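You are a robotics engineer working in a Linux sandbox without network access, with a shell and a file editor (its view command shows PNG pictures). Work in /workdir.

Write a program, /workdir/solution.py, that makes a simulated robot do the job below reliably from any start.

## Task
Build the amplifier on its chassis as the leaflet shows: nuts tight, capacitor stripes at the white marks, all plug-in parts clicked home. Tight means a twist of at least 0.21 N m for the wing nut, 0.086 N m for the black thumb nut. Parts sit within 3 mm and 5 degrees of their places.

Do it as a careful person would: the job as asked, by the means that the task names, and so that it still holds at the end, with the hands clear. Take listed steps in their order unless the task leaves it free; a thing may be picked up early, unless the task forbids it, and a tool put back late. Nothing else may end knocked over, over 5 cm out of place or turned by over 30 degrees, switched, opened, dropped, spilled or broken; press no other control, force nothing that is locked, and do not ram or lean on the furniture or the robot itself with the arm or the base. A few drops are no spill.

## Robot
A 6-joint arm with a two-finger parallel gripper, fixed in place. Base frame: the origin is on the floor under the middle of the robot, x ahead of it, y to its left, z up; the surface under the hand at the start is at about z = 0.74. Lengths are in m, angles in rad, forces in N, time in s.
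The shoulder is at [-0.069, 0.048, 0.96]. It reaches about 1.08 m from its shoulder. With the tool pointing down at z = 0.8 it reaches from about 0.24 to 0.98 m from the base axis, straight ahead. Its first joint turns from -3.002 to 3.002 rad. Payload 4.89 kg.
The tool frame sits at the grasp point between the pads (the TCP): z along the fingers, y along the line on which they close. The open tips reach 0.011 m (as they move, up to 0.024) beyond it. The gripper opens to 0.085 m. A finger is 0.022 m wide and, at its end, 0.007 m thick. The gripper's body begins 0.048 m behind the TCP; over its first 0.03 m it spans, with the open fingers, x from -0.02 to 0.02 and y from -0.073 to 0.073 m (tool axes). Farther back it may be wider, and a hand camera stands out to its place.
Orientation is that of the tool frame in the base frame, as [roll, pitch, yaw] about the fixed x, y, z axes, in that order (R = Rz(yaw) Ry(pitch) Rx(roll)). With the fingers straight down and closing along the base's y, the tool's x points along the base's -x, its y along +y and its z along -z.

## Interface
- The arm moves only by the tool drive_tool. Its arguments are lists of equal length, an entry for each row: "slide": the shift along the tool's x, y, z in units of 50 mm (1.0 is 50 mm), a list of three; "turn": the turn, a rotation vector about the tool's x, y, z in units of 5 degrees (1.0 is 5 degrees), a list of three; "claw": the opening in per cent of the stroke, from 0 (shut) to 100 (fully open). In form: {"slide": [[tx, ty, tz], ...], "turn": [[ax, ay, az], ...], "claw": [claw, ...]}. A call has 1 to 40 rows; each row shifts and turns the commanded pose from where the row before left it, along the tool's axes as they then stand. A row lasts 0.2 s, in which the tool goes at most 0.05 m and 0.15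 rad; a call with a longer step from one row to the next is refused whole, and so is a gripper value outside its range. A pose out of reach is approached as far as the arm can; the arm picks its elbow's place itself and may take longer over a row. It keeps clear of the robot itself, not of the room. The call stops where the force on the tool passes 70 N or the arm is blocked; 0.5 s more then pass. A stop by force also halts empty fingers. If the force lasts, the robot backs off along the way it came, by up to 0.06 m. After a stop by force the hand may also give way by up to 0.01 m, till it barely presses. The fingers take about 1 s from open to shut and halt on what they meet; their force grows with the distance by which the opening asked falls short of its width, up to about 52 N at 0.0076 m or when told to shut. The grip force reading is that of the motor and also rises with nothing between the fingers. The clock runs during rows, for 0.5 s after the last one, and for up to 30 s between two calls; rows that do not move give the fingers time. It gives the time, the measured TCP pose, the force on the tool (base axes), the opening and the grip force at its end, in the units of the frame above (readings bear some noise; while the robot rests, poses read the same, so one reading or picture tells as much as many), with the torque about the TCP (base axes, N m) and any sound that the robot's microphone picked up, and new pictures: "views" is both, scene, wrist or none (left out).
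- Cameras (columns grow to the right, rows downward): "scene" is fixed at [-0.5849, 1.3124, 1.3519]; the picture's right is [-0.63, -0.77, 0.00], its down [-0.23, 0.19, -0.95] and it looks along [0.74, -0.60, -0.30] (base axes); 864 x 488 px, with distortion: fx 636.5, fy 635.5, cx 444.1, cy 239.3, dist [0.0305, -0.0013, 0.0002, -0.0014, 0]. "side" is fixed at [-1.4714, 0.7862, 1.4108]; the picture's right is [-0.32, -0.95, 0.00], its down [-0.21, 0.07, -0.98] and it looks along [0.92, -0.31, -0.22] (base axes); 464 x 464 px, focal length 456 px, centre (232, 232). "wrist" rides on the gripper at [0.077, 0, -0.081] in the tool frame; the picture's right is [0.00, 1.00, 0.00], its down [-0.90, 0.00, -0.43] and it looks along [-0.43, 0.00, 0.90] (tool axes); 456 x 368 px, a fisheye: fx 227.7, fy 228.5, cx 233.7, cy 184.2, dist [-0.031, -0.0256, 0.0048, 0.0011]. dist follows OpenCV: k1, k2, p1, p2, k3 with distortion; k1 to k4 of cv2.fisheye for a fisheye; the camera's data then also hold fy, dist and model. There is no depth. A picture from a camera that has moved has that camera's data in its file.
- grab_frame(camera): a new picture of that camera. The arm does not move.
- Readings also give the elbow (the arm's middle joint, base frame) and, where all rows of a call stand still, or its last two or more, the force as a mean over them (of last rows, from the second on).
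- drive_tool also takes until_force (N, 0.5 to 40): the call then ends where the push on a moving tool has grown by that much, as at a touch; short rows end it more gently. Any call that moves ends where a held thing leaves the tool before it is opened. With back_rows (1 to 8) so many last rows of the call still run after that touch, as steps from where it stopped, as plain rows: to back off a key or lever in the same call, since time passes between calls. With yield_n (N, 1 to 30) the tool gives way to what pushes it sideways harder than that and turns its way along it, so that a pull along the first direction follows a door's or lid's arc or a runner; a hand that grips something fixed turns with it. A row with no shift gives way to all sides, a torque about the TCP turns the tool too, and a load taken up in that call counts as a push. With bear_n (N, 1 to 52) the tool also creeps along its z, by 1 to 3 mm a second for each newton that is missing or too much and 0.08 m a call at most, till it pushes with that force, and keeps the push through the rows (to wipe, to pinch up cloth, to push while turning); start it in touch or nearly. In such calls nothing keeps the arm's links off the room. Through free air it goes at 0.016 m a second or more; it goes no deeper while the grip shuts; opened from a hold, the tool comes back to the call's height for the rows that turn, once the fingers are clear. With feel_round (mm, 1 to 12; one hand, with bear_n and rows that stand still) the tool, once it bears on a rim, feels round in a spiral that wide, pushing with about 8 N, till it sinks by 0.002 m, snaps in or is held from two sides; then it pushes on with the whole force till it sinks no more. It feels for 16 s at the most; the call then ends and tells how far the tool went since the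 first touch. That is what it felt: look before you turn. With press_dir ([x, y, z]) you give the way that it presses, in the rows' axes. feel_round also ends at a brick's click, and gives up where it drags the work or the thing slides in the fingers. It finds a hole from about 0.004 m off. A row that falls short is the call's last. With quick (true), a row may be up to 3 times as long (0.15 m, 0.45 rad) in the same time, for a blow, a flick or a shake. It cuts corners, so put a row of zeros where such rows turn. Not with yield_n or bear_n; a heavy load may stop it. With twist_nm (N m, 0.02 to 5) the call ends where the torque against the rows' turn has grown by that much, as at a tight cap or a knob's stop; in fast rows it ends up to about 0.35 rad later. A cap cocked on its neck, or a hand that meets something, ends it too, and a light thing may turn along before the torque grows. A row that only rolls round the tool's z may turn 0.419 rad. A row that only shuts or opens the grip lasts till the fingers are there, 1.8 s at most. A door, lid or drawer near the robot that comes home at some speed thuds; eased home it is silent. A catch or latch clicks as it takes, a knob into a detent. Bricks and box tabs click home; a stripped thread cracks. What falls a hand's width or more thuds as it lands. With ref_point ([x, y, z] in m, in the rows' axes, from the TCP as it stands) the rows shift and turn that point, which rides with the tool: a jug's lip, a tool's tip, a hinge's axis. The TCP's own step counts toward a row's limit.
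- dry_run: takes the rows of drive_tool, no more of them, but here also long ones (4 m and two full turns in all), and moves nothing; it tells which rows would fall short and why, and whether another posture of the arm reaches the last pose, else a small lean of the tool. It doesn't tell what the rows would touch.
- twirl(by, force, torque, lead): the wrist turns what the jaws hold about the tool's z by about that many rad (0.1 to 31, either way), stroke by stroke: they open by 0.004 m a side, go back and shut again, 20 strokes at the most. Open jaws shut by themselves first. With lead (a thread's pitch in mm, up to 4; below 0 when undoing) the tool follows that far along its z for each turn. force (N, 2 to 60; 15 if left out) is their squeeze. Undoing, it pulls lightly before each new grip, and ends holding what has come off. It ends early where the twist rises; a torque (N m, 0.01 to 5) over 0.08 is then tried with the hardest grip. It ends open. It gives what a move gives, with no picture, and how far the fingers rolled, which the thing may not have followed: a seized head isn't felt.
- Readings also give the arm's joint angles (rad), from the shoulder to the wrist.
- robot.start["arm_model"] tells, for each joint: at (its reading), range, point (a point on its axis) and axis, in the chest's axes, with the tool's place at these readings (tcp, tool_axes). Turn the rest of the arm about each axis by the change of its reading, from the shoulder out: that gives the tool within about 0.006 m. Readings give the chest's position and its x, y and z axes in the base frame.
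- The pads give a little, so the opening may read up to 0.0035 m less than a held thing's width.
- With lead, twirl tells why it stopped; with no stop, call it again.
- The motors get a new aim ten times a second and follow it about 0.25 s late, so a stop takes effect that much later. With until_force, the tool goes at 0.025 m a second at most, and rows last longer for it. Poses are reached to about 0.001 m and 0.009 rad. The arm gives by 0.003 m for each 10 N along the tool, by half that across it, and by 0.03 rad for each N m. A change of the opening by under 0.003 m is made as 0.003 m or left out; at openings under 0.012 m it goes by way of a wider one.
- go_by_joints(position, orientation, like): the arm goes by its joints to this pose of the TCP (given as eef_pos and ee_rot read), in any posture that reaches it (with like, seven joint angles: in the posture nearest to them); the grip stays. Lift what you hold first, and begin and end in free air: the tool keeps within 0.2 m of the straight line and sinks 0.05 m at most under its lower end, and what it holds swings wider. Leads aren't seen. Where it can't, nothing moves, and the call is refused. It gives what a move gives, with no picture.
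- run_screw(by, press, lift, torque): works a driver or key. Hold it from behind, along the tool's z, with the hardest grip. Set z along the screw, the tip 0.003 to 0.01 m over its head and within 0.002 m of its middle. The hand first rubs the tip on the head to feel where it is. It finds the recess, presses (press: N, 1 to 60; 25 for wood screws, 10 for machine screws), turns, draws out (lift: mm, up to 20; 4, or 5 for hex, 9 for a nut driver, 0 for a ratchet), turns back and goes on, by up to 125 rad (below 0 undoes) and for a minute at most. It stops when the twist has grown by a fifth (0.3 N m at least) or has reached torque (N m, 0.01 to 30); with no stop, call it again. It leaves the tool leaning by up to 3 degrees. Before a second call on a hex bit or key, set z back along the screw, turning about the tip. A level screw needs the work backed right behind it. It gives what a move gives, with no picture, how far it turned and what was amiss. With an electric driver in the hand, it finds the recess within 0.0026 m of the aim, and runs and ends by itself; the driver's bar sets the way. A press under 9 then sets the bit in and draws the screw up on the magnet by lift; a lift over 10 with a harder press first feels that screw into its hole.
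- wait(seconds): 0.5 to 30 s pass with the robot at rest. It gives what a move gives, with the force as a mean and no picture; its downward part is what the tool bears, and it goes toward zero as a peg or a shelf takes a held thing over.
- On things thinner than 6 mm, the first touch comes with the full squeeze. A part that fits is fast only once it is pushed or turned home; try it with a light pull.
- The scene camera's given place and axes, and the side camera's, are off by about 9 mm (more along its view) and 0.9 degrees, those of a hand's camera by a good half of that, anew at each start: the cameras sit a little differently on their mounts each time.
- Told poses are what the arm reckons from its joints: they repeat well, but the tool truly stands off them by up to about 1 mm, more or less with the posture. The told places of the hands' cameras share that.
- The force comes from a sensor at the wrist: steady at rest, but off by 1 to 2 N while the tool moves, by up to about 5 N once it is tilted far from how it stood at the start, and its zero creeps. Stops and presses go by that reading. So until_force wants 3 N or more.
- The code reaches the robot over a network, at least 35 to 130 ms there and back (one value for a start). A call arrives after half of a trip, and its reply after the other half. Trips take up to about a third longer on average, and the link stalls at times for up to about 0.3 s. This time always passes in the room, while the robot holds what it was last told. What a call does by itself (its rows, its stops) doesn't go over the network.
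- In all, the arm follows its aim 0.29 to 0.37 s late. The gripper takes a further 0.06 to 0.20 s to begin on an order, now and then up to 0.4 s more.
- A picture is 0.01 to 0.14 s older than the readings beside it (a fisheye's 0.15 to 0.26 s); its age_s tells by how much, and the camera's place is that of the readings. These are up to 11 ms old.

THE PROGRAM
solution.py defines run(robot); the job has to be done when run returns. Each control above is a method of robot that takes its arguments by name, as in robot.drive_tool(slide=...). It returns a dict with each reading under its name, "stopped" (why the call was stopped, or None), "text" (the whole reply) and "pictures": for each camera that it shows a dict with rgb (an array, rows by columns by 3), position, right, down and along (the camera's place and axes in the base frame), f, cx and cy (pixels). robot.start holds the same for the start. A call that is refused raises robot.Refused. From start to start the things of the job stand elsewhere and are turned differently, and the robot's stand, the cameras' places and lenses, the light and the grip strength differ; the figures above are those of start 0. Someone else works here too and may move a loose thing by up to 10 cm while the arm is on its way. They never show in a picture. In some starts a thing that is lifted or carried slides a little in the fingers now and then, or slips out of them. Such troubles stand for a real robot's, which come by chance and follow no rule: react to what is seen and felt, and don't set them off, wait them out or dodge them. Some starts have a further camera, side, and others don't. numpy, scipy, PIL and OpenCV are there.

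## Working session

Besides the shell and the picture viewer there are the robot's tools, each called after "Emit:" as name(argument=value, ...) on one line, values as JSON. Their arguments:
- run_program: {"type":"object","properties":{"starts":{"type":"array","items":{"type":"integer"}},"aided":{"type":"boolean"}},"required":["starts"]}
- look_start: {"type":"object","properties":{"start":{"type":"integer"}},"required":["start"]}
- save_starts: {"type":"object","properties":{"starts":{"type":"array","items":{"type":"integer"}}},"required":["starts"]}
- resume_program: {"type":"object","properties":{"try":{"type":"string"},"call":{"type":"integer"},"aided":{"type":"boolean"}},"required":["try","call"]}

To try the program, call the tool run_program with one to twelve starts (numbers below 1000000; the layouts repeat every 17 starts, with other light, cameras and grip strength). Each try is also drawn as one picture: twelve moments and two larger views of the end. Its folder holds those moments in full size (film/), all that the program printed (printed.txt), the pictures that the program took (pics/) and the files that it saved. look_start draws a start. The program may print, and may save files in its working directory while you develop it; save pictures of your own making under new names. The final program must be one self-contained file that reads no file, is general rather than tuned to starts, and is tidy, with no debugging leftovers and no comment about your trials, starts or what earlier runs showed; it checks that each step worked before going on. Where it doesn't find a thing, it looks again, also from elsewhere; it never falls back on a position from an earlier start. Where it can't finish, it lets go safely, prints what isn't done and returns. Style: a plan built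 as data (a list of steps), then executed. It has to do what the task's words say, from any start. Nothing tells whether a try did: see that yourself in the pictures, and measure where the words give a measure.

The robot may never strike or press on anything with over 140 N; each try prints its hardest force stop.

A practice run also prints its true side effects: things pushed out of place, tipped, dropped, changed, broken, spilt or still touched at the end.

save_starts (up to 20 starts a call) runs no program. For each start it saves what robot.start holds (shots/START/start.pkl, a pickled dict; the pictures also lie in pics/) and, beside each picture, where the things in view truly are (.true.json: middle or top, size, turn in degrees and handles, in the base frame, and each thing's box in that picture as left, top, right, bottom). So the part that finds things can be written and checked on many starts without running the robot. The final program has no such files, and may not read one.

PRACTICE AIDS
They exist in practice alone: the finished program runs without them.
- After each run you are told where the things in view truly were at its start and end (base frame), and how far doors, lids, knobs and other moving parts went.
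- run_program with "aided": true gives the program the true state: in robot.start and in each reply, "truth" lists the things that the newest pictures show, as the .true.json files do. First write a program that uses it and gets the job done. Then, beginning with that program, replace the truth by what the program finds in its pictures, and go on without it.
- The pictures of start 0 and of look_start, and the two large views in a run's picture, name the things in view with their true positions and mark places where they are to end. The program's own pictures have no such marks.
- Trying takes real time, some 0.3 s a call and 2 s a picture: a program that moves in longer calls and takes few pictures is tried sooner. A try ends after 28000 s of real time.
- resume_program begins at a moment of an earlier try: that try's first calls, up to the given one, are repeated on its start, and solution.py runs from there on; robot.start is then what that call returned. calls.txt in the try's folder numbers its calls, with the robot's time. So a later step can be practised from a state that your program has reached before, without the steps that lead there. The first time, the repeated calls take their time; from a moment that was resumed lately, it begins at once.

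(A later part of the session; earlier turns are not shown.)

View /workdir/pics/a.png

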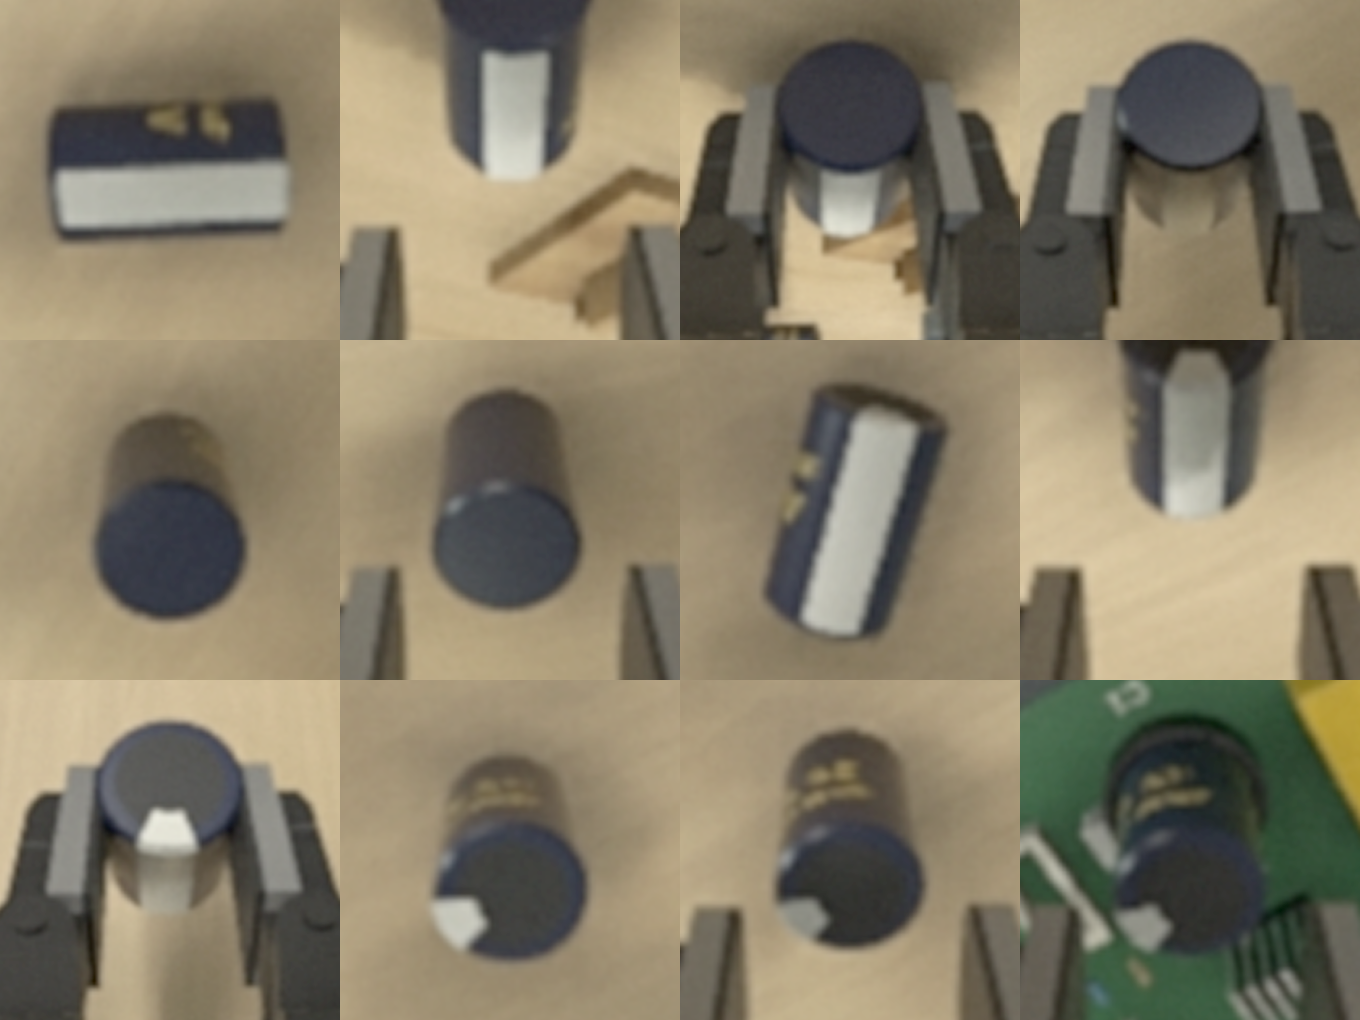

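```bash
cd /workdir; ls; ls src dev runs | head -120; wc -l src/*.py dev/lib.py dev/exp2.py; cat src/p00_head.py src/p05_hand.py
```

```text
data
dev
pics
runs
shots
solution.py
src
start0
dev:
__pycache__
ba.py
board0.pkl
ch0.pkl
exp.py
exp2.py
geo.py
leaf.py
lib.py
m_board.py
m_cap.py
m_ch.py
m_clip.py
m_fix.py
m_nut.py
m_parts.py
mot.py
ov.py
paints.py
paints2.py
par.sh
poses.pkl
samples.pkl
survey.py
t.py
t_find.py
t_plan.py
v1.py
v2.py
view.py

runs:
002_start3
003_start0
004_start0
005_start0
006_start0
007_start0
008_start0
008_start3
009_start1
009_start2
009_start4
009_start5
009_start6
009_start7
009_start8
009_start9
010_start1
010_start10
010_start11
010_start12
010_start13
010_start14
010_start15
010_start16
010_start2
011_start4
012_start3
013_start3
014_start3
015_start3
016_start3
017_start3
018_start3
019_start3
020_start3
021_start3
022_start3
023_start3
024_start3
025_start3
026_start3
027_start3

src:
p00_head.py
p05_hand.py
p10_solid.py
p20_fit.py
p30_models.py
p40_arm.py
p50_find.py
p60_world.py
   76 src/p00_head.py
   49 src/p05_hand.py
  173 src/p10_solid.py
  282 src/p20_fit.py
  141 src/p30_models.py
  142 src/p40_arm.py
  232 src/p50_find.py
  225 src/p60_world.py
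   80 dev/lib.py
   77 dev/exp2.py
 1477 total
"""Builds the stereo amplifier on its chassis, in the order of its leaflet.

Every part has a small solid model. The models are fitted to the hand camera's pictures to find
the parts, and they serve to plan grips and ways that are free. The job is the list PLAN.
"""
import itertools
import math
from dataclasses import dataclass, field

import cv2
import numpy as np
from scipy.spatial.transform import Rotation

MM = 0.001
DEG = math.pi / 180
X, Y, Z = np.eye(3)
BENCH_HEIGHT = 0.74
HIGH = 1.06


# ---------------------------------------------------------------- poses (4 x 4 matrices)

def shift(x=0.0, y=0.0, z=0.0):
    pose = np.eye(4)
    pose[:3, 3] = x, y, z
    return pose


def turn(vector):
    pose = np.eye(4)
    pose[:3, :3] = Rotation.from_rotvec(vector).as_matrix()
    return pose


def nudge(six):
    """The pose for a shift (three numbers) and a rotation vector (three more)."""
    return shift(*six[:3]) @ turn(six[3:])


def as_six(pose):
    return np.r_[pose[:3, 3], Rotation.from_matrix(pose[:3, :3]).as_rotvec()]


def inverse(pose):
    back = np.eye(4)
    back[:3, :3] = pose[:3, :3].T
    back[:3, 3] = -pose[:3, 3] @ pose[:3, :3]
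    return back


def carry(pose, points):
    return np.asarray(points) @ pose[:3, :3].T + pose[:3, 3]


def place_of(pose):
    return pose[:3, 3]


def turned_about(pose, point, vector):
    return shift(*point) @ turn(vector) @ shift(*-np.asarray(point)) @ pose


def heading(vector):
    return math.atan2(vector[1], vector[0])


def length(vector):
    return float(np.linalg.norm(vector))


def unit(vectors):
    return vectors / np.maximum(np.linalg.norm(vectors, axis=-1, keepdims=True), 1e-12)


def wrapped(angle):
    return (angle + math.pi) % math.tau - math.pi
# ---------------------------------------------------------------- the gripper's shape

STROKE = 0.085
FINGER_LINK = 0.05715
CAMERA_IN_TOOL = shift(0.0774, 0.0, -0.0814) @ turn(-25.5 * DEG * Y) @ turn(90 * DEG * Z)


def link_angle(gap):
    return math.asin(gap / 2 / FINGER_LINK - 0.096)


def tip_depth(gap):
    """How far the finger tips reach beyond the TCP at this opening."""
    return 0.011 + FINGER_LINK * (math.cos(link_angle(gap)) - math.cos(link_angle(STROKE)))


def finger_solids(gap):
    tip, half = tip_depth(gap) / MM, gap / 2 / MM
    return [Solid('hand', size, span, (0, side * (half + size[1] / 2)))
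            for side in (-1, 1)
            for size, span in (((22, 7.5), (tip - 38, tip)), ((16, 13), (tip - 38, tip - 14)),
                               ((28, 32), (tip - 80, tip - 40)))]


def finger_points(gap):
    """Points on both fingers' skin, and the room that each of them wants."""
    tip, half = tip_depth(gap) / MM, gap / 2 / MM
    points = []
    for back, wide, thick, room, count in (
            (0, 11, 7.5, 0.4, 7), (2, 11, 7.5, 0.4, 3), (4, 11, 7.5, 0.4, 3), (6, 11, 8, 0.4, 3),
            (9, 11, 9, 0.6, 5), (14, 11, 13, 0.8, 5), (22, 11, 13, 1, 3), (30, 11, 14, 1, 3),
            (40, 14, 31, 1, 5), (52, 19, 33, 3, 3), (68, 19, 36, 3, 3)):
        points += [(x * wide, side * (half + y * thick), tip - back, room)
                   for x in np.linspace(-1, 1, count) for side in (-1, 1)
                   for y in ((0, 0.33, 0.67, 1) if back in (0, 40) else (0, 1))]
    return np.array(points) * MM


# Balls (x, y, z, radius) that hold the gripper's body and the camera, with room to spare.
HAND_BALLS = np.array([(0, y, -68, 25) for y in (-45, -22, 0, 22, 45)]
                      + [(0, 0, z, 44) for z in (-105, -135, -165, -195)]
                      + [(84, 0, -92, 25), (58, 0, -106, 20), (-30, 0, -95, 26)]) * MM


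def finger_balls(gap):
    """Balls that hold the fingers on their way through the air."""
    tip, half = tip_depth(gap) / MM, gap / 2 / MM
    return np.array([(0, side * (half + out), tip - back, radius) for side in (-1, 1) for back, out, radius
                     in ((4, 4, 16), (22, 7, 18), (48, 16, 27), (72, 18, 29))]) * MM
```

```bash
cd /workdir; cat src/p10_solid.py src/p20_fit.py
```

```text
# ---------------------------------------------------------------- solid models

# Colour under neutral light, and how far highlights may stray from it.
PAINTS = {
    'bench': ((182, 156, 118), 8), 'hand': ((40, 37, 33), 15), 'wood': ((140, 108, 72), 7),
    'chassis': ((96, 105, 111), 14), 'brass': ((110, 92, 42), 20), 'steel': ((148, 146, 140), 42),
    'black': ((48, 45, 41), 13), 'white': ((196, 190, 176), 22), 'grey': ((118, 114, 108), 20),
    'green': ((45, 96, 57), 11), 'blue': ((55, 82, 136), 26), 'navy': ((54, 51, 53), 17),
    'red': ((122, 48, 41), 19), 'yellow': ((192, 156, 55), 22), 'orange': ((165, 88, 40), 18),
    'fins': ((126, 124, 118), 36), 'gold': ((160, 130, 55), 12), 'paper': ((205, 200, 192), 15),
}
PAINT_NAMES = list(PAINTS)
COLOURS = np.array([colour for colour, _ in PAINTS.values()], float)
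GLOSS = np.array([gloss for _, gloss in PAINTS.values()], float)
BENCH, HAND, WOOD, BLACK = (PAINT_NAMES.index(name) for name in ('bench', 'hand', 'wood', 'black'))


class Circle:
    def __init__(self, radius):
        self.radius = radius
        self.corners = radius * np.array([[math.cos(a), math.sin(a)]
                                          for a in np.arange(12) * math.tau / 12])

    def crossing(self, start, ways):
        """Where rays enter and leave, with the normal and the number of the side at the entry."""
        a, b = np.maximum((ways ** 2).sum(1), 1e-12), ways @ start
        square = b * b - a * (start @ start - self.radius ** 2)
        root = np.sqrt(np.maximum(square, 0))
        enter = np.where(square > 0, (-b - root) / a, 1e3)
        leave = np.where(square > 0, (-b + root) / a, -1e3)
        normal = (start + ways * enter[:, None]) / self.radius
        return enter, leave, normal, np.zeros(len(ways), int)

    def rim(self, spacing):
        count = max(8, int(math.tau * self.radius / spacing))
        angles = (np.arange(count) + 0.5) * math.tau / count
        out = np.c_[np.cos(angles), np.sin(angles)]
        return self.radius * out, out @ [[0, 1], [-1, 0]]

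    def uprights(self, eye):
        spread = math.acos(min(1.0, self.radius / max(length(eye), 1e-9)))
        angles = heading(eye) + np.array([-spread, spread])
        return self.radius * np.c_[np.cos(angles), np.sin(angles)]

    def distance(self, points):
        return np.hypot(points[:, 0], points[:, 1]) - self.radius


class Polygon:
    """Convex, with its corners counter-clockwise."""

    def __init__(self, corners):
        self.corners = np.array(corners, float)
        self.sides = np.roll(self.corners, -1, 0) - self.corners
        self.normals = unit(self.sides) @ [[0, -1], [1, 0]]
        self.offsets = (self.normals * self.corners).sum(1)

    def crossing(self, start, ways):
        slope = ways @ self.normals.T
        t = (self.offsets - self.normals @ start) / np.where(np.abs(slope) < 1e-9, 1e-9, slope)
        entries = np.where(slope <= -1e-9, t, -1e3)
        side = entries.argmax(1)
        return entries.max(1), np.where(slope > -1e-9, t, 1e3).min(1), self.normals[side], side

    def rim(self, spacing):
        points, ways = [], []
        for corner, side in zip(self.corners, self.sides):
            count = max(1, int(length(side) / spacing))
            points.append(corner + np.outer((np.arange(count) + 0.5) / count, side))
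            ways.append(np.tile(unit(side), (count, 1)))
        return np.vstack(points), np.vstack(ways)

    def uprights(self, eye):
        return self.corners

    def distance(self, points):
        return (points @ self.normals.T - self.offsets).max(1)


def outline(size):
    """From millimetres: a diameter, a rectangle's two sides, or a list of corners."""
    if np.ndim(size) == 0:
        return Circle(size * MM / 2)
    if np.ndim(size) == 1:
        return Polygon(np.array([[-1, -1], [1, -1], [1, 1], [-1, 1]]) * size * MM / 2)
    return Polygon(np.array(size) * MM)


class Solid:
    """An outline drawn out along one axis from span[0] to span[1] (mm), perhaps with a bore."""

    def __init__(self, paint, size, span, at=(0, 0), bore=None, axis=2, sharp=True):
        self.paint = PAINT_NAMES.index(paint)
        self.outline = outline(size)
        self.bore = None if bore is None else outline(bore)
        self.low, self.high = span[0] * MM, span[1] * MM
        self.axes = np.roll(np.eye(3), 2 - axis, 0)
        self.origin = np.array([at[0], at[1], 0]) * MM
        self.sharp = sharp
        self.corners = self.outward(self.drawn_out(self.outline.corners, (self.low, self.high)))
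        self.middle = (self.corners.min(0) + self.corners.max(0)) / 2
        self.radius = np.linalg.norm(self.corners - self.middle, axis=1).max() * 1.04

    @staticmethod
    def drawn_out(points, heights):
        return np.vstack([np.c_[points, np.full(len(points), h)] for h in heights])

    def inward(self, points):
        return points @ self.axes.T - self.origin

    def outward(self, points):
        return (points + self.origin) @ self.axes

    def cast(self, eye, ways):
        """For each ray: the depth of its hit (inf for none), the normal and the face's number."""
        start, ways = self.inward(eye), ways @ self.axes.T
        rise = np.where(np.abs(ways[:, 2]) < 1e-9, 1e-9, ways[:, 2])
        ends = np.array([(self.low - start[2]) / rise, (self.high - start[2]) / rise])
        enter, leave, normal, side = self.outline.crossing(start[:2], ways[:, :2])
        on_end = ends.min(0) > enter
        depth, leave = np.maximum(enter, ends.min(0)), np.minimum(leave, ends.max(0))
        normal = np.where(on_end[:, None], np.outer(-np.sign(rise), Z), np.c_[normal, 0 * rise])
        face = np.where(on_end, 0, 2 + side)
        if self.bore is not None:
            first, last, _, _ = self.bore.crossing(start[:2], ways[:, :2])
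            inside = (first <= depth) & (depth < last)
            depth, face = np.where(inside, last, depth), np.where(inside, 1, face)
            normal[inside] = 0
        return np.where((depth < leave) & (depth > 0), depth, np.inf), normal @ self.axes, face

    def edges(self, eye, spacing):
        """Points on the edges that may show from the eye, and the edges' directions."""
        points, ways = [], []
        for shape in filter(None, (self.outline, self.bore)):
            rim, along = shape.rim(spacing)
            points.append(self.drawn_out(rim, (self.low, self.high)))
            ways.append(self.drawn_out(along, (0, 0)))
        count = int((self.high - self.low) / spacing)
        if count:
            heights = self.low + (np.arange(count) + 0.5) / count * (self.high - self.low)
            points.append(self.drawn_out(self.outline.uprights(self.inward(eye)[:2]), heights))
            ways.append(np.tile(Z, (len(points[-1]), 1)))
        return self.outward(np.vstack(points)), np.vstack(ways) @ self.axes

    def distance(self, points):
        local = self.inward(points)
        across = self.outline.distance(local[:, :2])
        if self.bore is not None:
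            across = np.maximum(across, -self.bore.distance(local[:, :2]))
        along = np.maximum(self.low - local[:, 2], local[:, 2] - self.high)
        return (np.hypot(np.maximum(across, 0), np.maximum(along, 0))
                + np.minimum(np.maximum(across, along), 0))


def trace(scene, eye, ways):
    """Casts rays into a list of (solids, pose): depth, paint, face number and normal of each."""
    depth = np.full(len(ways), np.inf)
    paint, face = np.full(len(ways), BENCH), np.zeros(len(ways), int)
    normal = np.tile(Z, (len(ways), 1))
    number = 0
    for solids, pose in scene:
        start, local = carry(inverse(pose), eye), ways @ pose[:3, :3]
        for solid in solids:
            number += 16
            towards = solid.middle - start
            near = np.flatnonzero((local @ towards) ** 2 > towards @ towards - solid.radius ** 2)
            if len(near):
                t, out, side = solid.cast(start, local[near])
                first = t < depth[near] - 1e-6
                hit = near[first]
                depth[hit], paint[hit], face[hit] = t[first], solid.paint, number + side[first]
                normal[hit] = out[first] @ pose[:3, :3].T
    return depth, paint, face, normal
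# ---------------------------------------------------------------- pictures

class Lens:
    """What all pictures of the hand camera share: its told place on the tool, and its error."""

    def __init__(self):
        self.told_in_tool, self.readings = CAMERA_IN_TOOL, 0
        self.error = np.eye(4)
        self.blur = 0.8

    def note(self, tool, told):
        """Averages the told place over the readings, which are noisy."""
        self.readings += 1
        offset = as_six(inverse(tool @ self.told_in_tool) @ told)
        self.told_in_tool = self.told_in_tool @ nudge(offset / self.readings)


class View:
    """A picture of the hand camera."""

    def __init__(self, picture, lens, gap):
        self.lens, self.gap = lens, gap
        self.raw = np.asarray(picture['rgb'])
        self.focal = np.array([picture['f'], picture.get('fy', picture['f'])])
        self.centre = np.array([picture['cx'], picture['cy']])
        self.bend = np.r_[np.asarray(picture['dist'])[3::-1], 1.0]
        axes = np.array([picture[name] for name in ('right', 'down', 'along')], float).T
        self.told = shift(*picture['position'])
        self.told[:3, :3] = Rotation.from_matrix(axes).as_matrix()
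        self.tint = self.bench_colour() / COLOURS[BENCH]
        self.images, self.paints = {}, None

    def bench_colour(self):
        """How the lit wood of the bench comes out in this picture."""
        colours = cv2.blur(self.raw, (3, 3))[:260:3, ::3].reshape(-1, 3) + 1.0
        red, green, blue = colours.T
        wood = colours[(red > 60) & (np.abs(green / red - 0.85) < 0.13)
                       & (np.abs(blue / green - 0.76) < 0.16)]
        if len(wood) < 100:
            return COLOURS[BENCH]
        return np.median(wood[wood[:, 0] > 0.9 * np.median(wood[:, 0])], axis=0)

    @property
    def pose(self):
        return self.told @ self.lens.error

    @property
    def tool(self):
        return self.told @ inverse(self.lens.told_in_tool)

    @property
    def eye(self):
        return place_of(self.pose)

    def image(self, scale=1):
        """The picture in neutral light, smoothed for reading it at every scale-th pixel."""
        if scale not in self.images:
            sigma = math.hypot(0.45, 0.8 * math.sqrt(scale ** 2 - 1))
            self.images[scale] = cv2.GaussianBlur(np.float32(self.raw / self.tint), (0, 0), sigma)
        return self.images[scale]

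    def project(self, local):
        radius = np.hypot(local[..., 0], local[..., 1])
        angle = np.arctan2(radius, local[..., 2])
        bent = angle * np.polyval(self.bend, np.minimum(angle, 1.4) ** 2) / np.maximum(radius, 1e-9)
        return self.centre + self.focal * local[..., :2] * bent[..., None]

    def pixels(self, points):
        return self.project(carry(inverse(self.pose), points))

    def rays(self, pixels):
        flat = (pixels - self.centre) / self.focal
        bent = angle = np.maximum(np.linalg.norm(flat, axis=-1, keepdims=True), 1e-9)
        for _ in range(6):
            angle = bent / np.polyval(self.bend, np.minimum(angle, 1.4) ** 2)
        return np.concatenate([flat / bent * np.sin(angle), np.cos(angle)], -1) @ self.pose[:3, :3].T

    def on_level(self, pixels, height):
        ways = self.rays(np.asarray(pixels, float))
        return self.eye + ways * (height - self.eye[2]) / np.minimum(ways[..., 2:], -1e-3)

    def shows(self, pixels, margin=5):
        """Which pixels lie in the lens's circle and clear of the gripper's body."""
        rows, columns = self.raw.shape[:2]
        u, v = pixels[..., 0], pixels[..., 1]
        aside = np.abs(u - self.centre[0])
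        return ((np.minimum(u, v) > margin) & (u < columns - margin) & (v < rows - 45 - margin)
                & (np.linalg.norm(pixels - self.centre, axis=-1) < 0.96 * self.focal[0] - margin)
                & ((v < 268 - margin) | (aside < 1050 * self.gap - 5)))

    def sample(self, pixels, scale=1):
        grid = pixels.astype(np.float32)
        return cv2.remap(self.image(scale), grid[..., 0], grid[..., 1], cv2.INTER_CUBIC,
                         borderMode=cv2.BORDER_REPLICATE)


# ---------------------------------------------------------------- fitting models to pictures

TAPS = np.arange(-3.0, 3.1)
FINE_TAPS = np.arange(-4.75, 4.8, 0.5)
GRAIN = 3.0


def shaded(paint, normal):
    return COLOURS[paint] * (0.68 + 0.32 * np.maximum(normal[..., 2:], 0))


class Edges:
    """How well a view bears out a model's edges, for each shift across each of them.

    The colours across an edge are taken as a Gaussian process around the model's colours, which
    lets every face vary in shade and gloss. The evidence is its odds against an arbitrary picture.
    """

    def __init__(self, view, solids, pose, around=(), scale=1, reach=3, spacing=3.5, spread=1):
        self.view = view
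        eye = view.eye
        step = spacing * scale * length(place_of(pose) - eye) / view.focal[0]
        found = [s.edges(carry(inverse(pose), eye), step) for s in solids if s.sharp]
        points, ways = np.vstack([f[0] for f in found]), np.vstack([f[1] for f in found])
        self.step, self.all_points = step, points
        world = carry(pose, points)
        pixels = view.pixels(world)
        along = view.pixels(carry(pose, points + ways * MM)) - pixels
        across = unit(along) @ [[0, 1], [-1, 0]]
        scene = [(solids, pose), (finger_solids(view.gap), view.tool), *around]
        far = np.linalg.norm(world - eye, axis=1)
        keep = np.flatnonzero(view.shows(pixels) & (np.linalg.norm(along, axis=1) * far > 0.07))
        keep = keep[trace(scene, eye, unit(world[keep] - eye))[0] > far[keep] - 0.3 * MM]
        taps = pixels[keep, None] + across[keep, None] * FINE_TAPS[:, None] * scale
        _, paint, face, normal = trace(scene, eye, view.rays(taps.reshape(-1, 2)))
        paint, face = paint.reshape(-1, len(FINE_TAPS)), face.reshape(-1, len(FINE_TAPS))
        colour = shaded(paint, normal.reshape(*paint.shape, 3))
        half = len(FINE_TAPS) // 2
        good = (face[:, half - 1] != face[:, half]) & ~(paint[:, 3:-3] == HAND).any(1)
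        self.kept = keep = keep[good]
        self.points, self.pixels, self.across = points[keep], pixels[keep], across[keep]
        self.shifts = np.arange(-reach, reach + 0.1, 0.5) * scale
        self.scale = scale
        self.evidence = np.zeros((0, len(self.shifts)))
        if len(keep):
            self.evidence = self.weigh(colour[good], paint[good], face[good], reach, spread)

    def weigh(self, colour, paint, face, reach, spread):
        blur = np.exp(-0.5 * ((TAPS[:, None] - FINE_TAPS) / (self.view.lens.blur * spread)) ** 2)
        blur /= blur.sum(1, keepdims=True)
        apart = np.abs(FINE_TAPS[:, None] - FINE_TAPS)
        alike = (face[:, :, None] == face[:, None, :]) * np.exp(-0.5 * (apart / 12) ** 2)
        size = 3 * len(TAPS)
        cover = np.eye(size) * GRAIN ** 2 + np.kron(blur @ alike @ blur.T, np.eye(3) * 7 ** 2)
        for change in (0.3 * colour, np.repeat(GLOSS[paint][..., None], 3, -1)):
            effect = np.einsum('tf,nfc->ntcf', blur, change).reshape(len(colour), size, -1)
            cover += effect @ alike @ effect.transpose(0, 2, 1)
        anything = np.eye(size) * GRAIN ** 2 + np.kron(blur @ np.exp(-apart / 25) @ blur.T,
                                                       55 ** 2 + np.eye(3) * 22 ** 2)
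        offsets = np.arange(TAPS[0] - reach, TAPS[-1] + reach + 0.1, 0.5) * self.scale
        line = self.view.sample(self.pixels[:, None] + self.across[:, None] * offsets[:, None],
                                self.scale)
        windows = np.arange(len(self.shifts))[:, None] + 2 * np.arange(len(TAPS))
        seen = line[:, windows].reshape(len(colour), len(self.shifts), size)

        def likelihood(error, covariance):
            misfit = ((error @ np.linalg.inv(covariance)) * error).sum(-1)
            return (-0.5 * (8 + size) * np.log1p(misfit / 8)
                    - 0.5 * np.linalg.slogdet(covariance)[1][..., None])

        expected = (blur @ colour).reshape(len(colour), 1, size)
        return (likelihood(seen - expected, cover)
                - likelihood(seen - np.tile(0.7 * COLOURS[BENCH], len(TAPS)), anything))

    def support(self, shifts):
        """The bounded evidence of every edge point at these shifts (points along the last axis)."""
        index = np.rint((shifts - self.shifts[0]) / (0.5 * self.scale)).astype(int)
        index = np.clip(index, 0, len(self.shifts) - 1)
        return np.tanh(self.evidence / 8)[np.arange(len(self.evidence)), index]

    def score(self):
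        return float(self.support(np.zeros(len(self.evidence))).sum() / (len(self.evidence) + 3))

    def best_slide(self):
        """The shift of the whole model in the picture that fits best, and its score."""
        steps = self.shifts[::2]
        slides = np.array([s for s in itertools.product(steps, steps) if length(s) <= steps[-1]])
        scores = self.support(slides @ self.across.T).sum(1) / (len(self.evidence) + 3)
        return slides[scores.argmax()], float(scores.max())

    def matches(self, predicted, slack):
        """The likeliest shift of each edge point near the predicted one, and its weight."""
        rows = np.arange(len(self.evidence))
        pull = 0.5 * ((self.shifts - predicted[:, None]) / (slack * self.scale)) ** 2
        best = np.clip((self.evidence - pull).argmax(1), 1, len(self.shifts) - 2)
        before, peak, after = (self.evidence[rows, best + k] for k in (-1, 0, 1))
        bend = np.maximum(2 * peak - before - after, 1e-6)
        within = np.clip((after - before) / (2 * bend), -1, 1)
        weight = bend / (bend + 1.5) / (1 + np.exp(-np.clip(peak / 2, -20, 20)))
        return self.shifts[best] + within * 0.5 * self.scale, weight * (np.abs(within) < 1)

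    def predicted(self, camera_from_model):
        moved = self.view.project(carry(camera_from_model, self.points)) - self.pixels
        return (moved * self.across).sum(1)


def settle(edge_sets, poses_for, leeway, values=None):
    """The values for which poses_for(values), one pose of the model in each view's camera frame,
    fits the edges best. leeway is how far each value is expected to lie from zero."""
    leeway = np.asarray(leeway, float)
    values = np.zeros(len(leeway)) if values is None else values

    def predict(trial):
        return [e.predicted(pose) for e, pose in zip(edge_sets, poses_for(trial))]

    scale = np.concatenate([np.full(len(e.points), e.scale) for e in edge_sets])
    base = np.concatenate(predict(values))
    slopes = np.array([(np.concatenate(predict(values + 1e-5 * axis)) - base) / 1e-5
                       for axis in np.eye(len(values))]).T / scale[:, None]
    for slack in (2.0, 1.2, 0.8, 0.5, 0.4, 0.4):
        predicted = predict(values)
        found = [e.matches(p, slack) for e, p in zip(edge_sets, predicted)]
        error = (np.concatenate([f[0] for f in found]) - np.concatenate(predicted)) / scale
        weight = np.concatenate([f[1] for f in found]) / (1 + (error / slack) ** 2) / 0.6 ** 2
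        normal = slopes.T @ (slopes * weight[:, None]) + np.diag(leeway ** -2)
        values = values + np.linalg.solve(normal, slopes.T @ (weight * error) - values / leeway ** 2)
    return values


def moved(pose, values, pivot, axes=np.eye(3)):
    """The pose, shifted and turned about a point by six values along some axes."""
    return shift(*axes @ values[:3]) @ turned_about(pose, pivot, axes @ values[3:])


def middle_of(solids):
    corners = np.vstack([solid.corners for solid in solids])
    return (corners.min(0) + corners.max(0)) / 2


ON_LEVEL = (0.01, 0.01, 1e-6, 1e-6, 1e-6, 0.3)
COARSE_TO_FINE = ((2, 3), (1, 3), (1, 2))


def fit_pose(views, solids, pose, leeway=ON_LEVEL, around=(), stages=COARSE_TO_FINE, axes=np.eye(3)):
    """The pose near the given one that fits the views best, and its score from -1 to 1."""
    pivot, values = carry(pose, middle_of(solids)), np.zeros(6)

    def poses_for(trial):
        return [inverse(view.pose) @ moved(pose, trial, pivot, axes) for view in views]

    for scale, reach in stages:
        edges = [Edges(view, solids, moved(pose, values, pivot, axes), around, scale, reach)
                 for view in views]
        values = settle(edges, poses_for, leeway, values)
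    support = np.concatenate([e.support(e.predicted(p)) for e, p in zip(edges, poses_for(values))])
    return moved(pose, values, pivot, axes), float(support.sum() / (len(support) + 3))


def slid_into_place(view, solids, pose, around=(), scale=2, reach=5):
    """The pose after the level shift that fits the view best, and its score."""
    slide, score = Edges(view, solids, pose, around, scale, reach, spacing=2.5).best_slide()
    middle = carry(pose, middle_of(solids))
    return shift(*view.on_level(view.pixels(middle) + slide, middle[2]) - middle) @ pose, score


def fit_lens(lens, sightings):
    """Finds where the camera truly sits from (views, solids, pose) of things that stand still.

    Returns the things' poses.
    """
    poses = [pose for _, _, pose in sightings]
    leeway = [0.005] * 3 + [0.02] * 3 + [0.01, 0.01, 0.005, 0.003, 0.003, 0.1] * len(poses)
    pairs = [(k, view) for k, (views, _, _) in enumerate(sightings) for view in views]
    for scale, reach in ((2, 4), (1.5, 3), (1, 3), (1, 2)):
        def things(trial):
            return [moved(pose, trial[6 * k + 6:6 * k + 12], place_of(pose))
                    for k, pose in enumerate(poses)]

        def poses_for(trial):
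            placed, error = things(trial), lens.error @ nudge(trial[:6])
            return [inverse(view.told @ error) @ placed[k] for k, view in pairs]

        values = settle([Edges(view, sightings[k][1], poses[k], (), scale, reach, spacing=5)
                         for k, view in pairs], poses_for, leeway)
        poses, lens.error = things(values), lens.error @ nudge(values[:6])
    return poses
```

```bash
cd /workdir; cat src/p30_models.py src/p40_arm.py
```

```text
# ---------------------------------------------------------------- the kit (millimetres)

UPRIGHT, INVERTED = np.eye(4), turn(math.pi * X)
X_UP, X_DOWN = turn(-90 * DEG * Y), turn(90 * DEG * Y)
Y_UP, Y_DOWN = turn(90 * DEG * X), turn(-90 * DEG * X)
SPINS = 24


class Grip:
    """Two opposite faces of a part: the axis through them, their distance and their extent."""

    def __init__(self, axis, width, corner, opposite):
        self.axis, self.width = axis, width * MM
        steps = [np.linspace(a, b, 1 if a == b else 7) for a, b in zip(corner, opposite)]
        self.patch = np.array(list(itertools.product(*steps))) * MM


@dataclass(eq=False)
class Kind:
    """A part's frame has its origin under its middle and z along the way it is put on.

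    colours: the paints to look out for; twins: how many turns about z leave it the same; two_ended: so does turning it over;
    cylinder: it can be gripped from all round; stances: the ways it can rest on the bench.
    """
    name: str
    colours: str
    solids: list
    grips: list = ()
    stances: tuple = (UPRIGHT,)
    twins: int = 1
    two_ended: bool = False
    cylinder: bool = False

    def __post_init__(self):
        self.corners = np.vstack([solid.corners for solid in self.solids])
        self.middle = (self.corners.min(0) + self.corners.max(0)) / 2
        self.radius = np.linalg.norm(self.corners - self.middle, axis=1).max()

    def middle_at(self, pose):
        return carry(pose, self.middle)

    def lowest(self, pose):
        return carry(pose, self.corners)[:, 2].min()

    def highest(self, pose):
        return carry(pose, self.corners)[:, 2].max()

    def resting(self, orientation, place, level):
        """The pose with this orientation whose middle is over a place and that rests on a level."""
        pose = shift(*-self.middle_at(orientation)) @ orientation
        return shift(place[0], place[1], level - self.lowest(pose)) @ pose

    def same_as(self, pose):
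        """All poses in which the part fills the same place."""
        ends = [pose] + [pose @ turned_about(UPRIGHT, self.middle, math.pi * X)] * self.two_ended
        return [end @ turn(k * math.tau / self.twins * Z) for end in ends for k in range(self.twins)]


DARK, PALE = 'black navy', 'steel grey white fins paper chassis'
STUDS = [(x, y) for x in (-96, 96) for y in (-61, 61)]
BOARD_X, BOLT_X = 47, -118
WING_OUTLINE = np.array([(1.2, 5), (8.7, 5), (15.8, 11), (15.6, 16), (6, 16)])
STRIPE = [(6, -3), (11.9, -4.2), (12.8, 0), (11.9, 4.2), (6, 3)]
POTS = (-20, 5, 30)

CHASSIS = Kind('chassis', 'chassis', [
    Solid('chassis', (323, 163), (4, 8), sharp=False),
    Solid('chassis', (324, 3), (4, 39.5), (0, 80.5)),
    Solid('chassis', (324, 3), (4, 17.5), (0, -80.5)),
    *[Solid('chassis', (3, 158), (4, 17.5), (x, 0)) for x in (-160.5, 160.5)],
    *[Solid('brass', 9.4, (8, 20), (BOARD_X + x, y)) for x, y in STUDS],
    *[Solid('steel', 4, (20, 29), (BOARD_X + x, y)) for x, y in STUDS],
    Solid('steel', 4.2, (8, 53), (BOLT_X, 0)),
    *[Solid(paint, 9.8, (82, 94), (27.6, 50 + 24 * k), axis=1)
      for k, paint in enumerate(('red', 'black', 'red', 'black'))]])
PAD = Kind('rubber pad', DARK, [Solid('black', 56, (0, 4), bore=6.3)],
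           [Grip(Y, 56, (0, 0, 0), (0, 0, 4))], twins=SPINS, two_ended=True, cylinder=True)
RING = Kind('ring transformer', 'orange red', [
    Solid('orange', 57.5, (2.5, 27.5), bore=10, sharp=False), Solid('black', 22.8, (0, 30.3), bore=7.5)],
    [Grip(Y, 57.5, (0, 0, 8), (0, 0, 22))], twins=SPINS, two_ended=True, cylinder=True)
DISC = Kind('clamp disc', PALE, [Solid('steel', 48, (0, 4), bore=6.2)],
            [Grip(Y, 48, (0, 0, 0), (0, 0, 4))], twins=SPINS, two_ended=True, cylinder=True)
WING_NUT = Kind('wing nut', PALE, [
    Solid('steel', 12, (0, 9), bore=4), Solid('steel', WING_OUTLINE, (-1.75, 1.75), axis=1),
    Solid('steel', WING_OUTLINE[::-1] * (1, -1), (-1.75, 1.75), axis=1)],
    [Grip(X, 32, (0, 0, 6), (0, 0, 15.5))], (Y_UP, UPRIGHT, INVERTED), twins=2)
BOARD = Kind('main board', 'green', [
    Solid('green', (210, 140), (0, 2)),
    *[Solid('black', 32, (2, 10), (-15, y), bore=26) for y in (-40, 40)],
    *[Solid('white', (5, 10), (2, 10), (3, y)) for y in (-40, 40)],
    Solid('fins', (20, 12), (2, 26), (-15, 0)),
    Solid('black', (36, 20), (2, 8), (-66, 28), bore=(30, 14)),
    Solid('black', (38, 38), (2, 5), (-66, -30)),
    *[Solid('steel', size, (5, top), (-66 + end * x, fuse + y)) for end in (-1, 1) for fuse in (-41, -19)
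      for size, top, x, y in (((6, 2.9), 12.3, 13, -5.2), ((6, 2.9), 12.3, 13, 5.2),
                              ((6, 6.5), 9, 13, 0), ((2.2, 7.2), 11.9, 17.8, 0))],
    *[Solid('white', (10, 48), (2, 10), (x, 30), bore=(3, 41)) for x in (30, 68)],
    *[Solid('white', (15, 29), (2, 7), (x, -34), bore=(9, 23)) for x in (22, 74)]],
    [Grip(Y, 12, (-25, 0, 10), (-5, 0, 26)), Grip(X, 20, (-15, -6, 10), (-15, 6, 26))])
THUMB_NUT = Kind('thumb nut', DARK, [
    Solid('black', 8.8, (0, 8.4), bore=4.3), Solid('black', 15.2, (8.4, 18.6)),
    Solid('black', 13.2, (18.6, 20), bore=4.3)],
    [Grip(Y, 15.6, (0, 0, 8.5), (0, 0, 20))], (X_UP, UPRIGHT, INVERTED), twins=SPINS, cylinder=True)
FUSE = Kind('fuse', PALE, [
    Solid('white', 6.2, (6.5, 25.5)), Solid('steel', 6.35, (0, 6.5)), Solid('steel', 6.35, (25.5, 32))],
    [Grip(Z, 32, (-2, -2, 16), (2, 2, 16))], (X_UP,), twins=SPINS, two_ended=True, cylinder=True)
RELAY = Kind('relay', 'blue', [Solid('black', (29, 13), (0, 4)), Solid('blue', (29, 13), (4, 27))],
             [Grip(X, 29, (0, -6, 8), (0, 6, 27)), Grip(Y, 13, (-10, 0, 8), (10, 0, 27))],
             (Y_UP, UPRIGHT, X_UP, INVERTED), twins=2)
COVER = Kind('fuse cover', 'yellow gold', [Solid('yellow', (45, 45), (0, 19))],
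             [Grip(Y, 45, (-10, 0, 4), (10, 0, 19))], twins=4)
CAPACITOR = Kind('capacitor', f'{DARK} {PALE}', [
    Solid('navy', 24.8, (0, 40)), Solid('white', STRIPE, (2.5, 40.2))],
    [Grip(Y, 25, (0, 0, 10), (0, 0, 40))], (X_UP, UPRIGHT, INVERTED), cylinder=True)
CARD = Kind('amplifier card', f'red gold {PALE}', [
    Solid('gold', (1.8, 40), (0, 8)), Solid('red', (1.8, 50), (8, 44)),
    Solid('fins', (12.5, 38), (16, 43), (7.15, 0))],
    [Grip(Y, 38, (2, 0, 17), (13, 0, 42))], (X_UP, X_DOWN))
CONTROL = Kind('control board', 'blue', [
    Solid('blue', (80, 30), (9, 11)), Solid('yellow', (7, 22), (11, 21), (-35, 0)),
    *[Solid('black', (8, 22), (0, 9), (x, 0)) for x in (-26, 26)],
    *[Solid('steel', (13, 13), (11, 18.4), (x, 0)) for x in POTS],
    *[Solid('steel', 6, (18.4, 31), (x, 0)) for x in POTS]],
    [Grip(Y, 13, (-1, 0, 12.5), (11, 0, 18.4))])
GREY_KNOB, ORANGE_KNOB = (
    Kind(f'{paint} knob', colours, [Solid(paint, 15.6, (0, 16))], [Grip(Y, 16, (0, 0, 2), (0, 0, 12))],
         (UPRIGHT, X_UP), twins=SPINS, cylinder=True) 
    for paint, colours in (('grey', f'navy {PALE}'), ('orange', 'orange red')))

DISC_REST = Kind('disc rest', 'wood', [
    Solid('wood', (60, 140), (0, 7)), *[Solid('wood', 20, (7, 20), (0, y)) for y in (-43, 43)]],
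    twins=2)
FUSE_REST = Kind('fuse rest', 'wood', [
    Solid('wood', (40, 60), (0, 6)),
    *[Solid('wood', (6, 3), (6, 13.5), (x, y + side))
      for x in (-13, 13) for y in (-16, 16) for side in (-5.3, 5.3)]], twins=2)
CARD_RACK = Kind('card rack', 'wood', [
    Solid('wood', (90, 64), (0, 8)),
    *[Solid('wood', (9.6, 48.5), (8, 16), (x, 0), bore=(3, 42)) for x in (-27.5, 17.5)],
    *[Solid('wood', (6, 24), (8, 24), (x, 0)) for x in (-19.7, 25.3)]])
LEAFLET = Kind('leaflet', 'paper', [Solid('paper', [(0, 0), (190, 0), (146, 265)], (-212, 212), axis=0)])
# ---------------------------------------------------------------- the arm

STRAIGHT_DOWN = np.diag([-1.0, 1.0, -1.0, 1.0])
AIM_STEP = np.array([0.6 * MM] * 3 + [0.006] * 3)


def pointing_down(point, yaw, lean=0.0):
    """The tool at a point, its camera behind it as seen along yaw, its tips leaning forward."""
    return shift(*point) @ turn(yaw * Z) @ STRAIGHT_DOWN @ turn(-lean * Y)


class Kinematics:
    """The six joints, elbow up, with the lengths of the robot's own arm model."""

    def __init__(self, start):
        model = start['arm_model']
        points, axes = np.array(model['point']), np.array(model['axis'])
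        side = axes[1]
        flat = points - np.outer(points @ side, side)
        self.base = points[0] + start['chest position']
        self.upper, self.fore = length(flat[3] - flat[1]), length(flat[4] - flat[3])
        self.elbow_aside, self.aside = (points[[3, 5]] - points[0]) @ side
        self.wrist = (points[6] - points[5]) @ -axes[5]
        self.hand = (np.array(model['tcp']) - points[5]) @ axes[6]
        self.limits = np.array([r for r in model['range'] if r[0] < r[1]])

    def joints(self, pose, spare=0.03):
        """The joint angles for a pose of the tool, or None where it is out of reach."""
        along = pose[:3, 2]
        centre = place_of(pose) - self.hand * along - self.base
        if length(centre[:2]) < self.aside + 0.1:
            return None
        first = heading(centre) - math.asin(self.aside / length(centre[:2]))
        out = np.array([math.cos(first), math.sin(first), 0])
        side = np.cross(Z, out)
        axis = unit(np.cross(along, side))
        root = centre - self.wrist * axis
        far, high = root @ out, root[2]
        cosine = (far ** 2 + high ** 2 - self.upper ** 2 - self.fore ** 2) / (2 * self.upper * self.fore)
        if abs(cosine) > 0.985:
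            return None
        third = math.acos(cosine)
        second = math.atan2(far, high) - math.atan2(self.fore * math.sin(third),
                                                    self.upper + self.fore * cosine)
        angles = np.array([first, second, third, second + third + math.atan2(axis[2], axis @ out),
                           math.acos(np.clip(along @ side, -1, 1)),
                           math.atan2(along @ np.cross(pose[:3, 0], axis), -axis @ pose[:3, 0])])
        inside = (angles > self.limits[:, 0] + spare) & (angles < self.limits[:, 1] - spare)
        return angles if inside.all() else None

    def chain(self, angles):
        """The elbow, the forearm's end, both wrist joints, and the tool's pose."""
        first, second, third, fourth, fifth, sixth = angles
        out = np.array([math.cos(first), math.sin(first), 0])
        side = np.cross(Z, out)
        elbow = (self.base + self.elbow_aside * side
                 + self.upper * (math.sin(second) * out + math.cos(second) * Z))
        end = elbow + self.fore * (math.sin(second + third) * out + math.cos(second + third) * Z)
        root = end + (self.aside - self.elbow_aside) * side
        pitch = fourth - second - third
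        axis = math.cos(pitch) * out + math.sin(pitch) * Z
        centre = root + self.wrist * axis
        along = math.cos(fifth) * side + math.sin(fifth) * np.cross(side, axis)
        across = -math.cos(sixth) * axis - math.sin(sixth) * np.cross(along, axis)
        pose = shift(*(centre + self.hand * along))
        pose[:3, :3] = np.array([across, np.cross(along, across), along]).T
        return np.array([elbow, end, root, centre]), pose

    def raised(self, angles, height):
        """The posture after lifting the tool from the shoulder, if the height is above zero."""
        swing = max(0, height) / length((self.chain(angles)[0][2] - self.base)[:2])
        return angles - swing * np.array([0, 1, 0, 1, 0, 0])

    @staticmethod
    def between(first, last, per_row=1):
        """Postures on the way from one to another, so many for each row that it takes."""
        rows = 1 + int(np.abs((last - first) / [0.045, 0.045, 0.08, 0.12, 0.12, 0.12]).max())
        return np.linspace(first, last, rows * per_row + 1)[1:]


class Arm:
    """Drives the tool through poses in the base frame and keeps the newest readings."""

    def __init__(self, robot):
        self.robot = robot
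        self.kinematics = Kinematics(robot.start)
        self.lens = Lens()
        self.heard = ''
        self.note(robot.start)
        self.aim = self.pose
        self.claw = min(100.0, 100 * self.gap / STROKE)

    def note(self, reply):
        self.reply = reply
        self.pose = shift(*reply['eef_pos'])
        self.pose[:3, :3] = Rotation.from_euler('xyz', reply['ee_rot']).as_matrix()
        self.gap = reply['finger_gap']
        self.force = np.array(reply.get('mean force', reply['ft_force']))
        self.stopped = reply['stopped']

    def follow(self, poses, pace=0.045, rest=0, loaded=False, **options):
        """Goes through the poses by at most pace per row, then rests for some rows.

        Returns whether it got through. The rows count from the commanded pose, which the tool
        follows only to a step; unless it is loaded, the readings correct what is known of it.
        """
        rows, last = [], self.aim
        for pose in poses:
            move = as_six(inverse(last) @ pose)
            count = 1 + int(max(length(move[:3]) / pace, length(move[3:]) / (3.1 * pace)))
            stations = [last @ nudge(move * k / count) for k in range(count + 1)]
            rows += [as_six(inverse(a) @ b) for a, b in zip(stations, stations[1:])]
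            last = pose
        rows = np.array(rows + [np.zeros(6)] * rest)
        for first in range(0, len(rows), 40):
            some = rows[first:first + 40]
            self.note(self.robot.drive_tool(slide=(some[:, :3] / 0.05).tolist(),
                                            turn=(some[:, 3:] / (5 * DEG)).tolist(),
                                            claw=[self.claw] * len(some), views='none', **options))
            if self.stopped:
                self.aim = self.pose
                return False
        self.aim = self.pose if 'bear_n' in options or 'yield_n' in options else last
        if rest and not loaded:
            self.aim = self.pose @ nudge(np.clip(as_six(inverse(self.pose) @ self.aim),
                                                 -AIM_STEP, AIM_STEP))
        return True

    def go_exactly(self, pose):
        """A short way through the air by the joints, which the rows' steps do not blur."""
        angles = Rotation.from_matrix(pose[:3, :3]).as_euler('xyz')
        self.note(self.robot.go_by_joints(position=place_of(pose).tolist(), orientation=angles.tolist()))
        self.aim = pose

    def grip(self, gap):
        self.claw = float(np.clip(100 * gap / STROKE, 0, 100))
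        self.follow([], rest=1, loaded=True)

    def look(self):
        view = View(self.robot.grab_frame(camera='wrist')['pictures']['wrist'], self.lens, self.gap)
        self.lens.note(self.pose, view.told)
        return view
```

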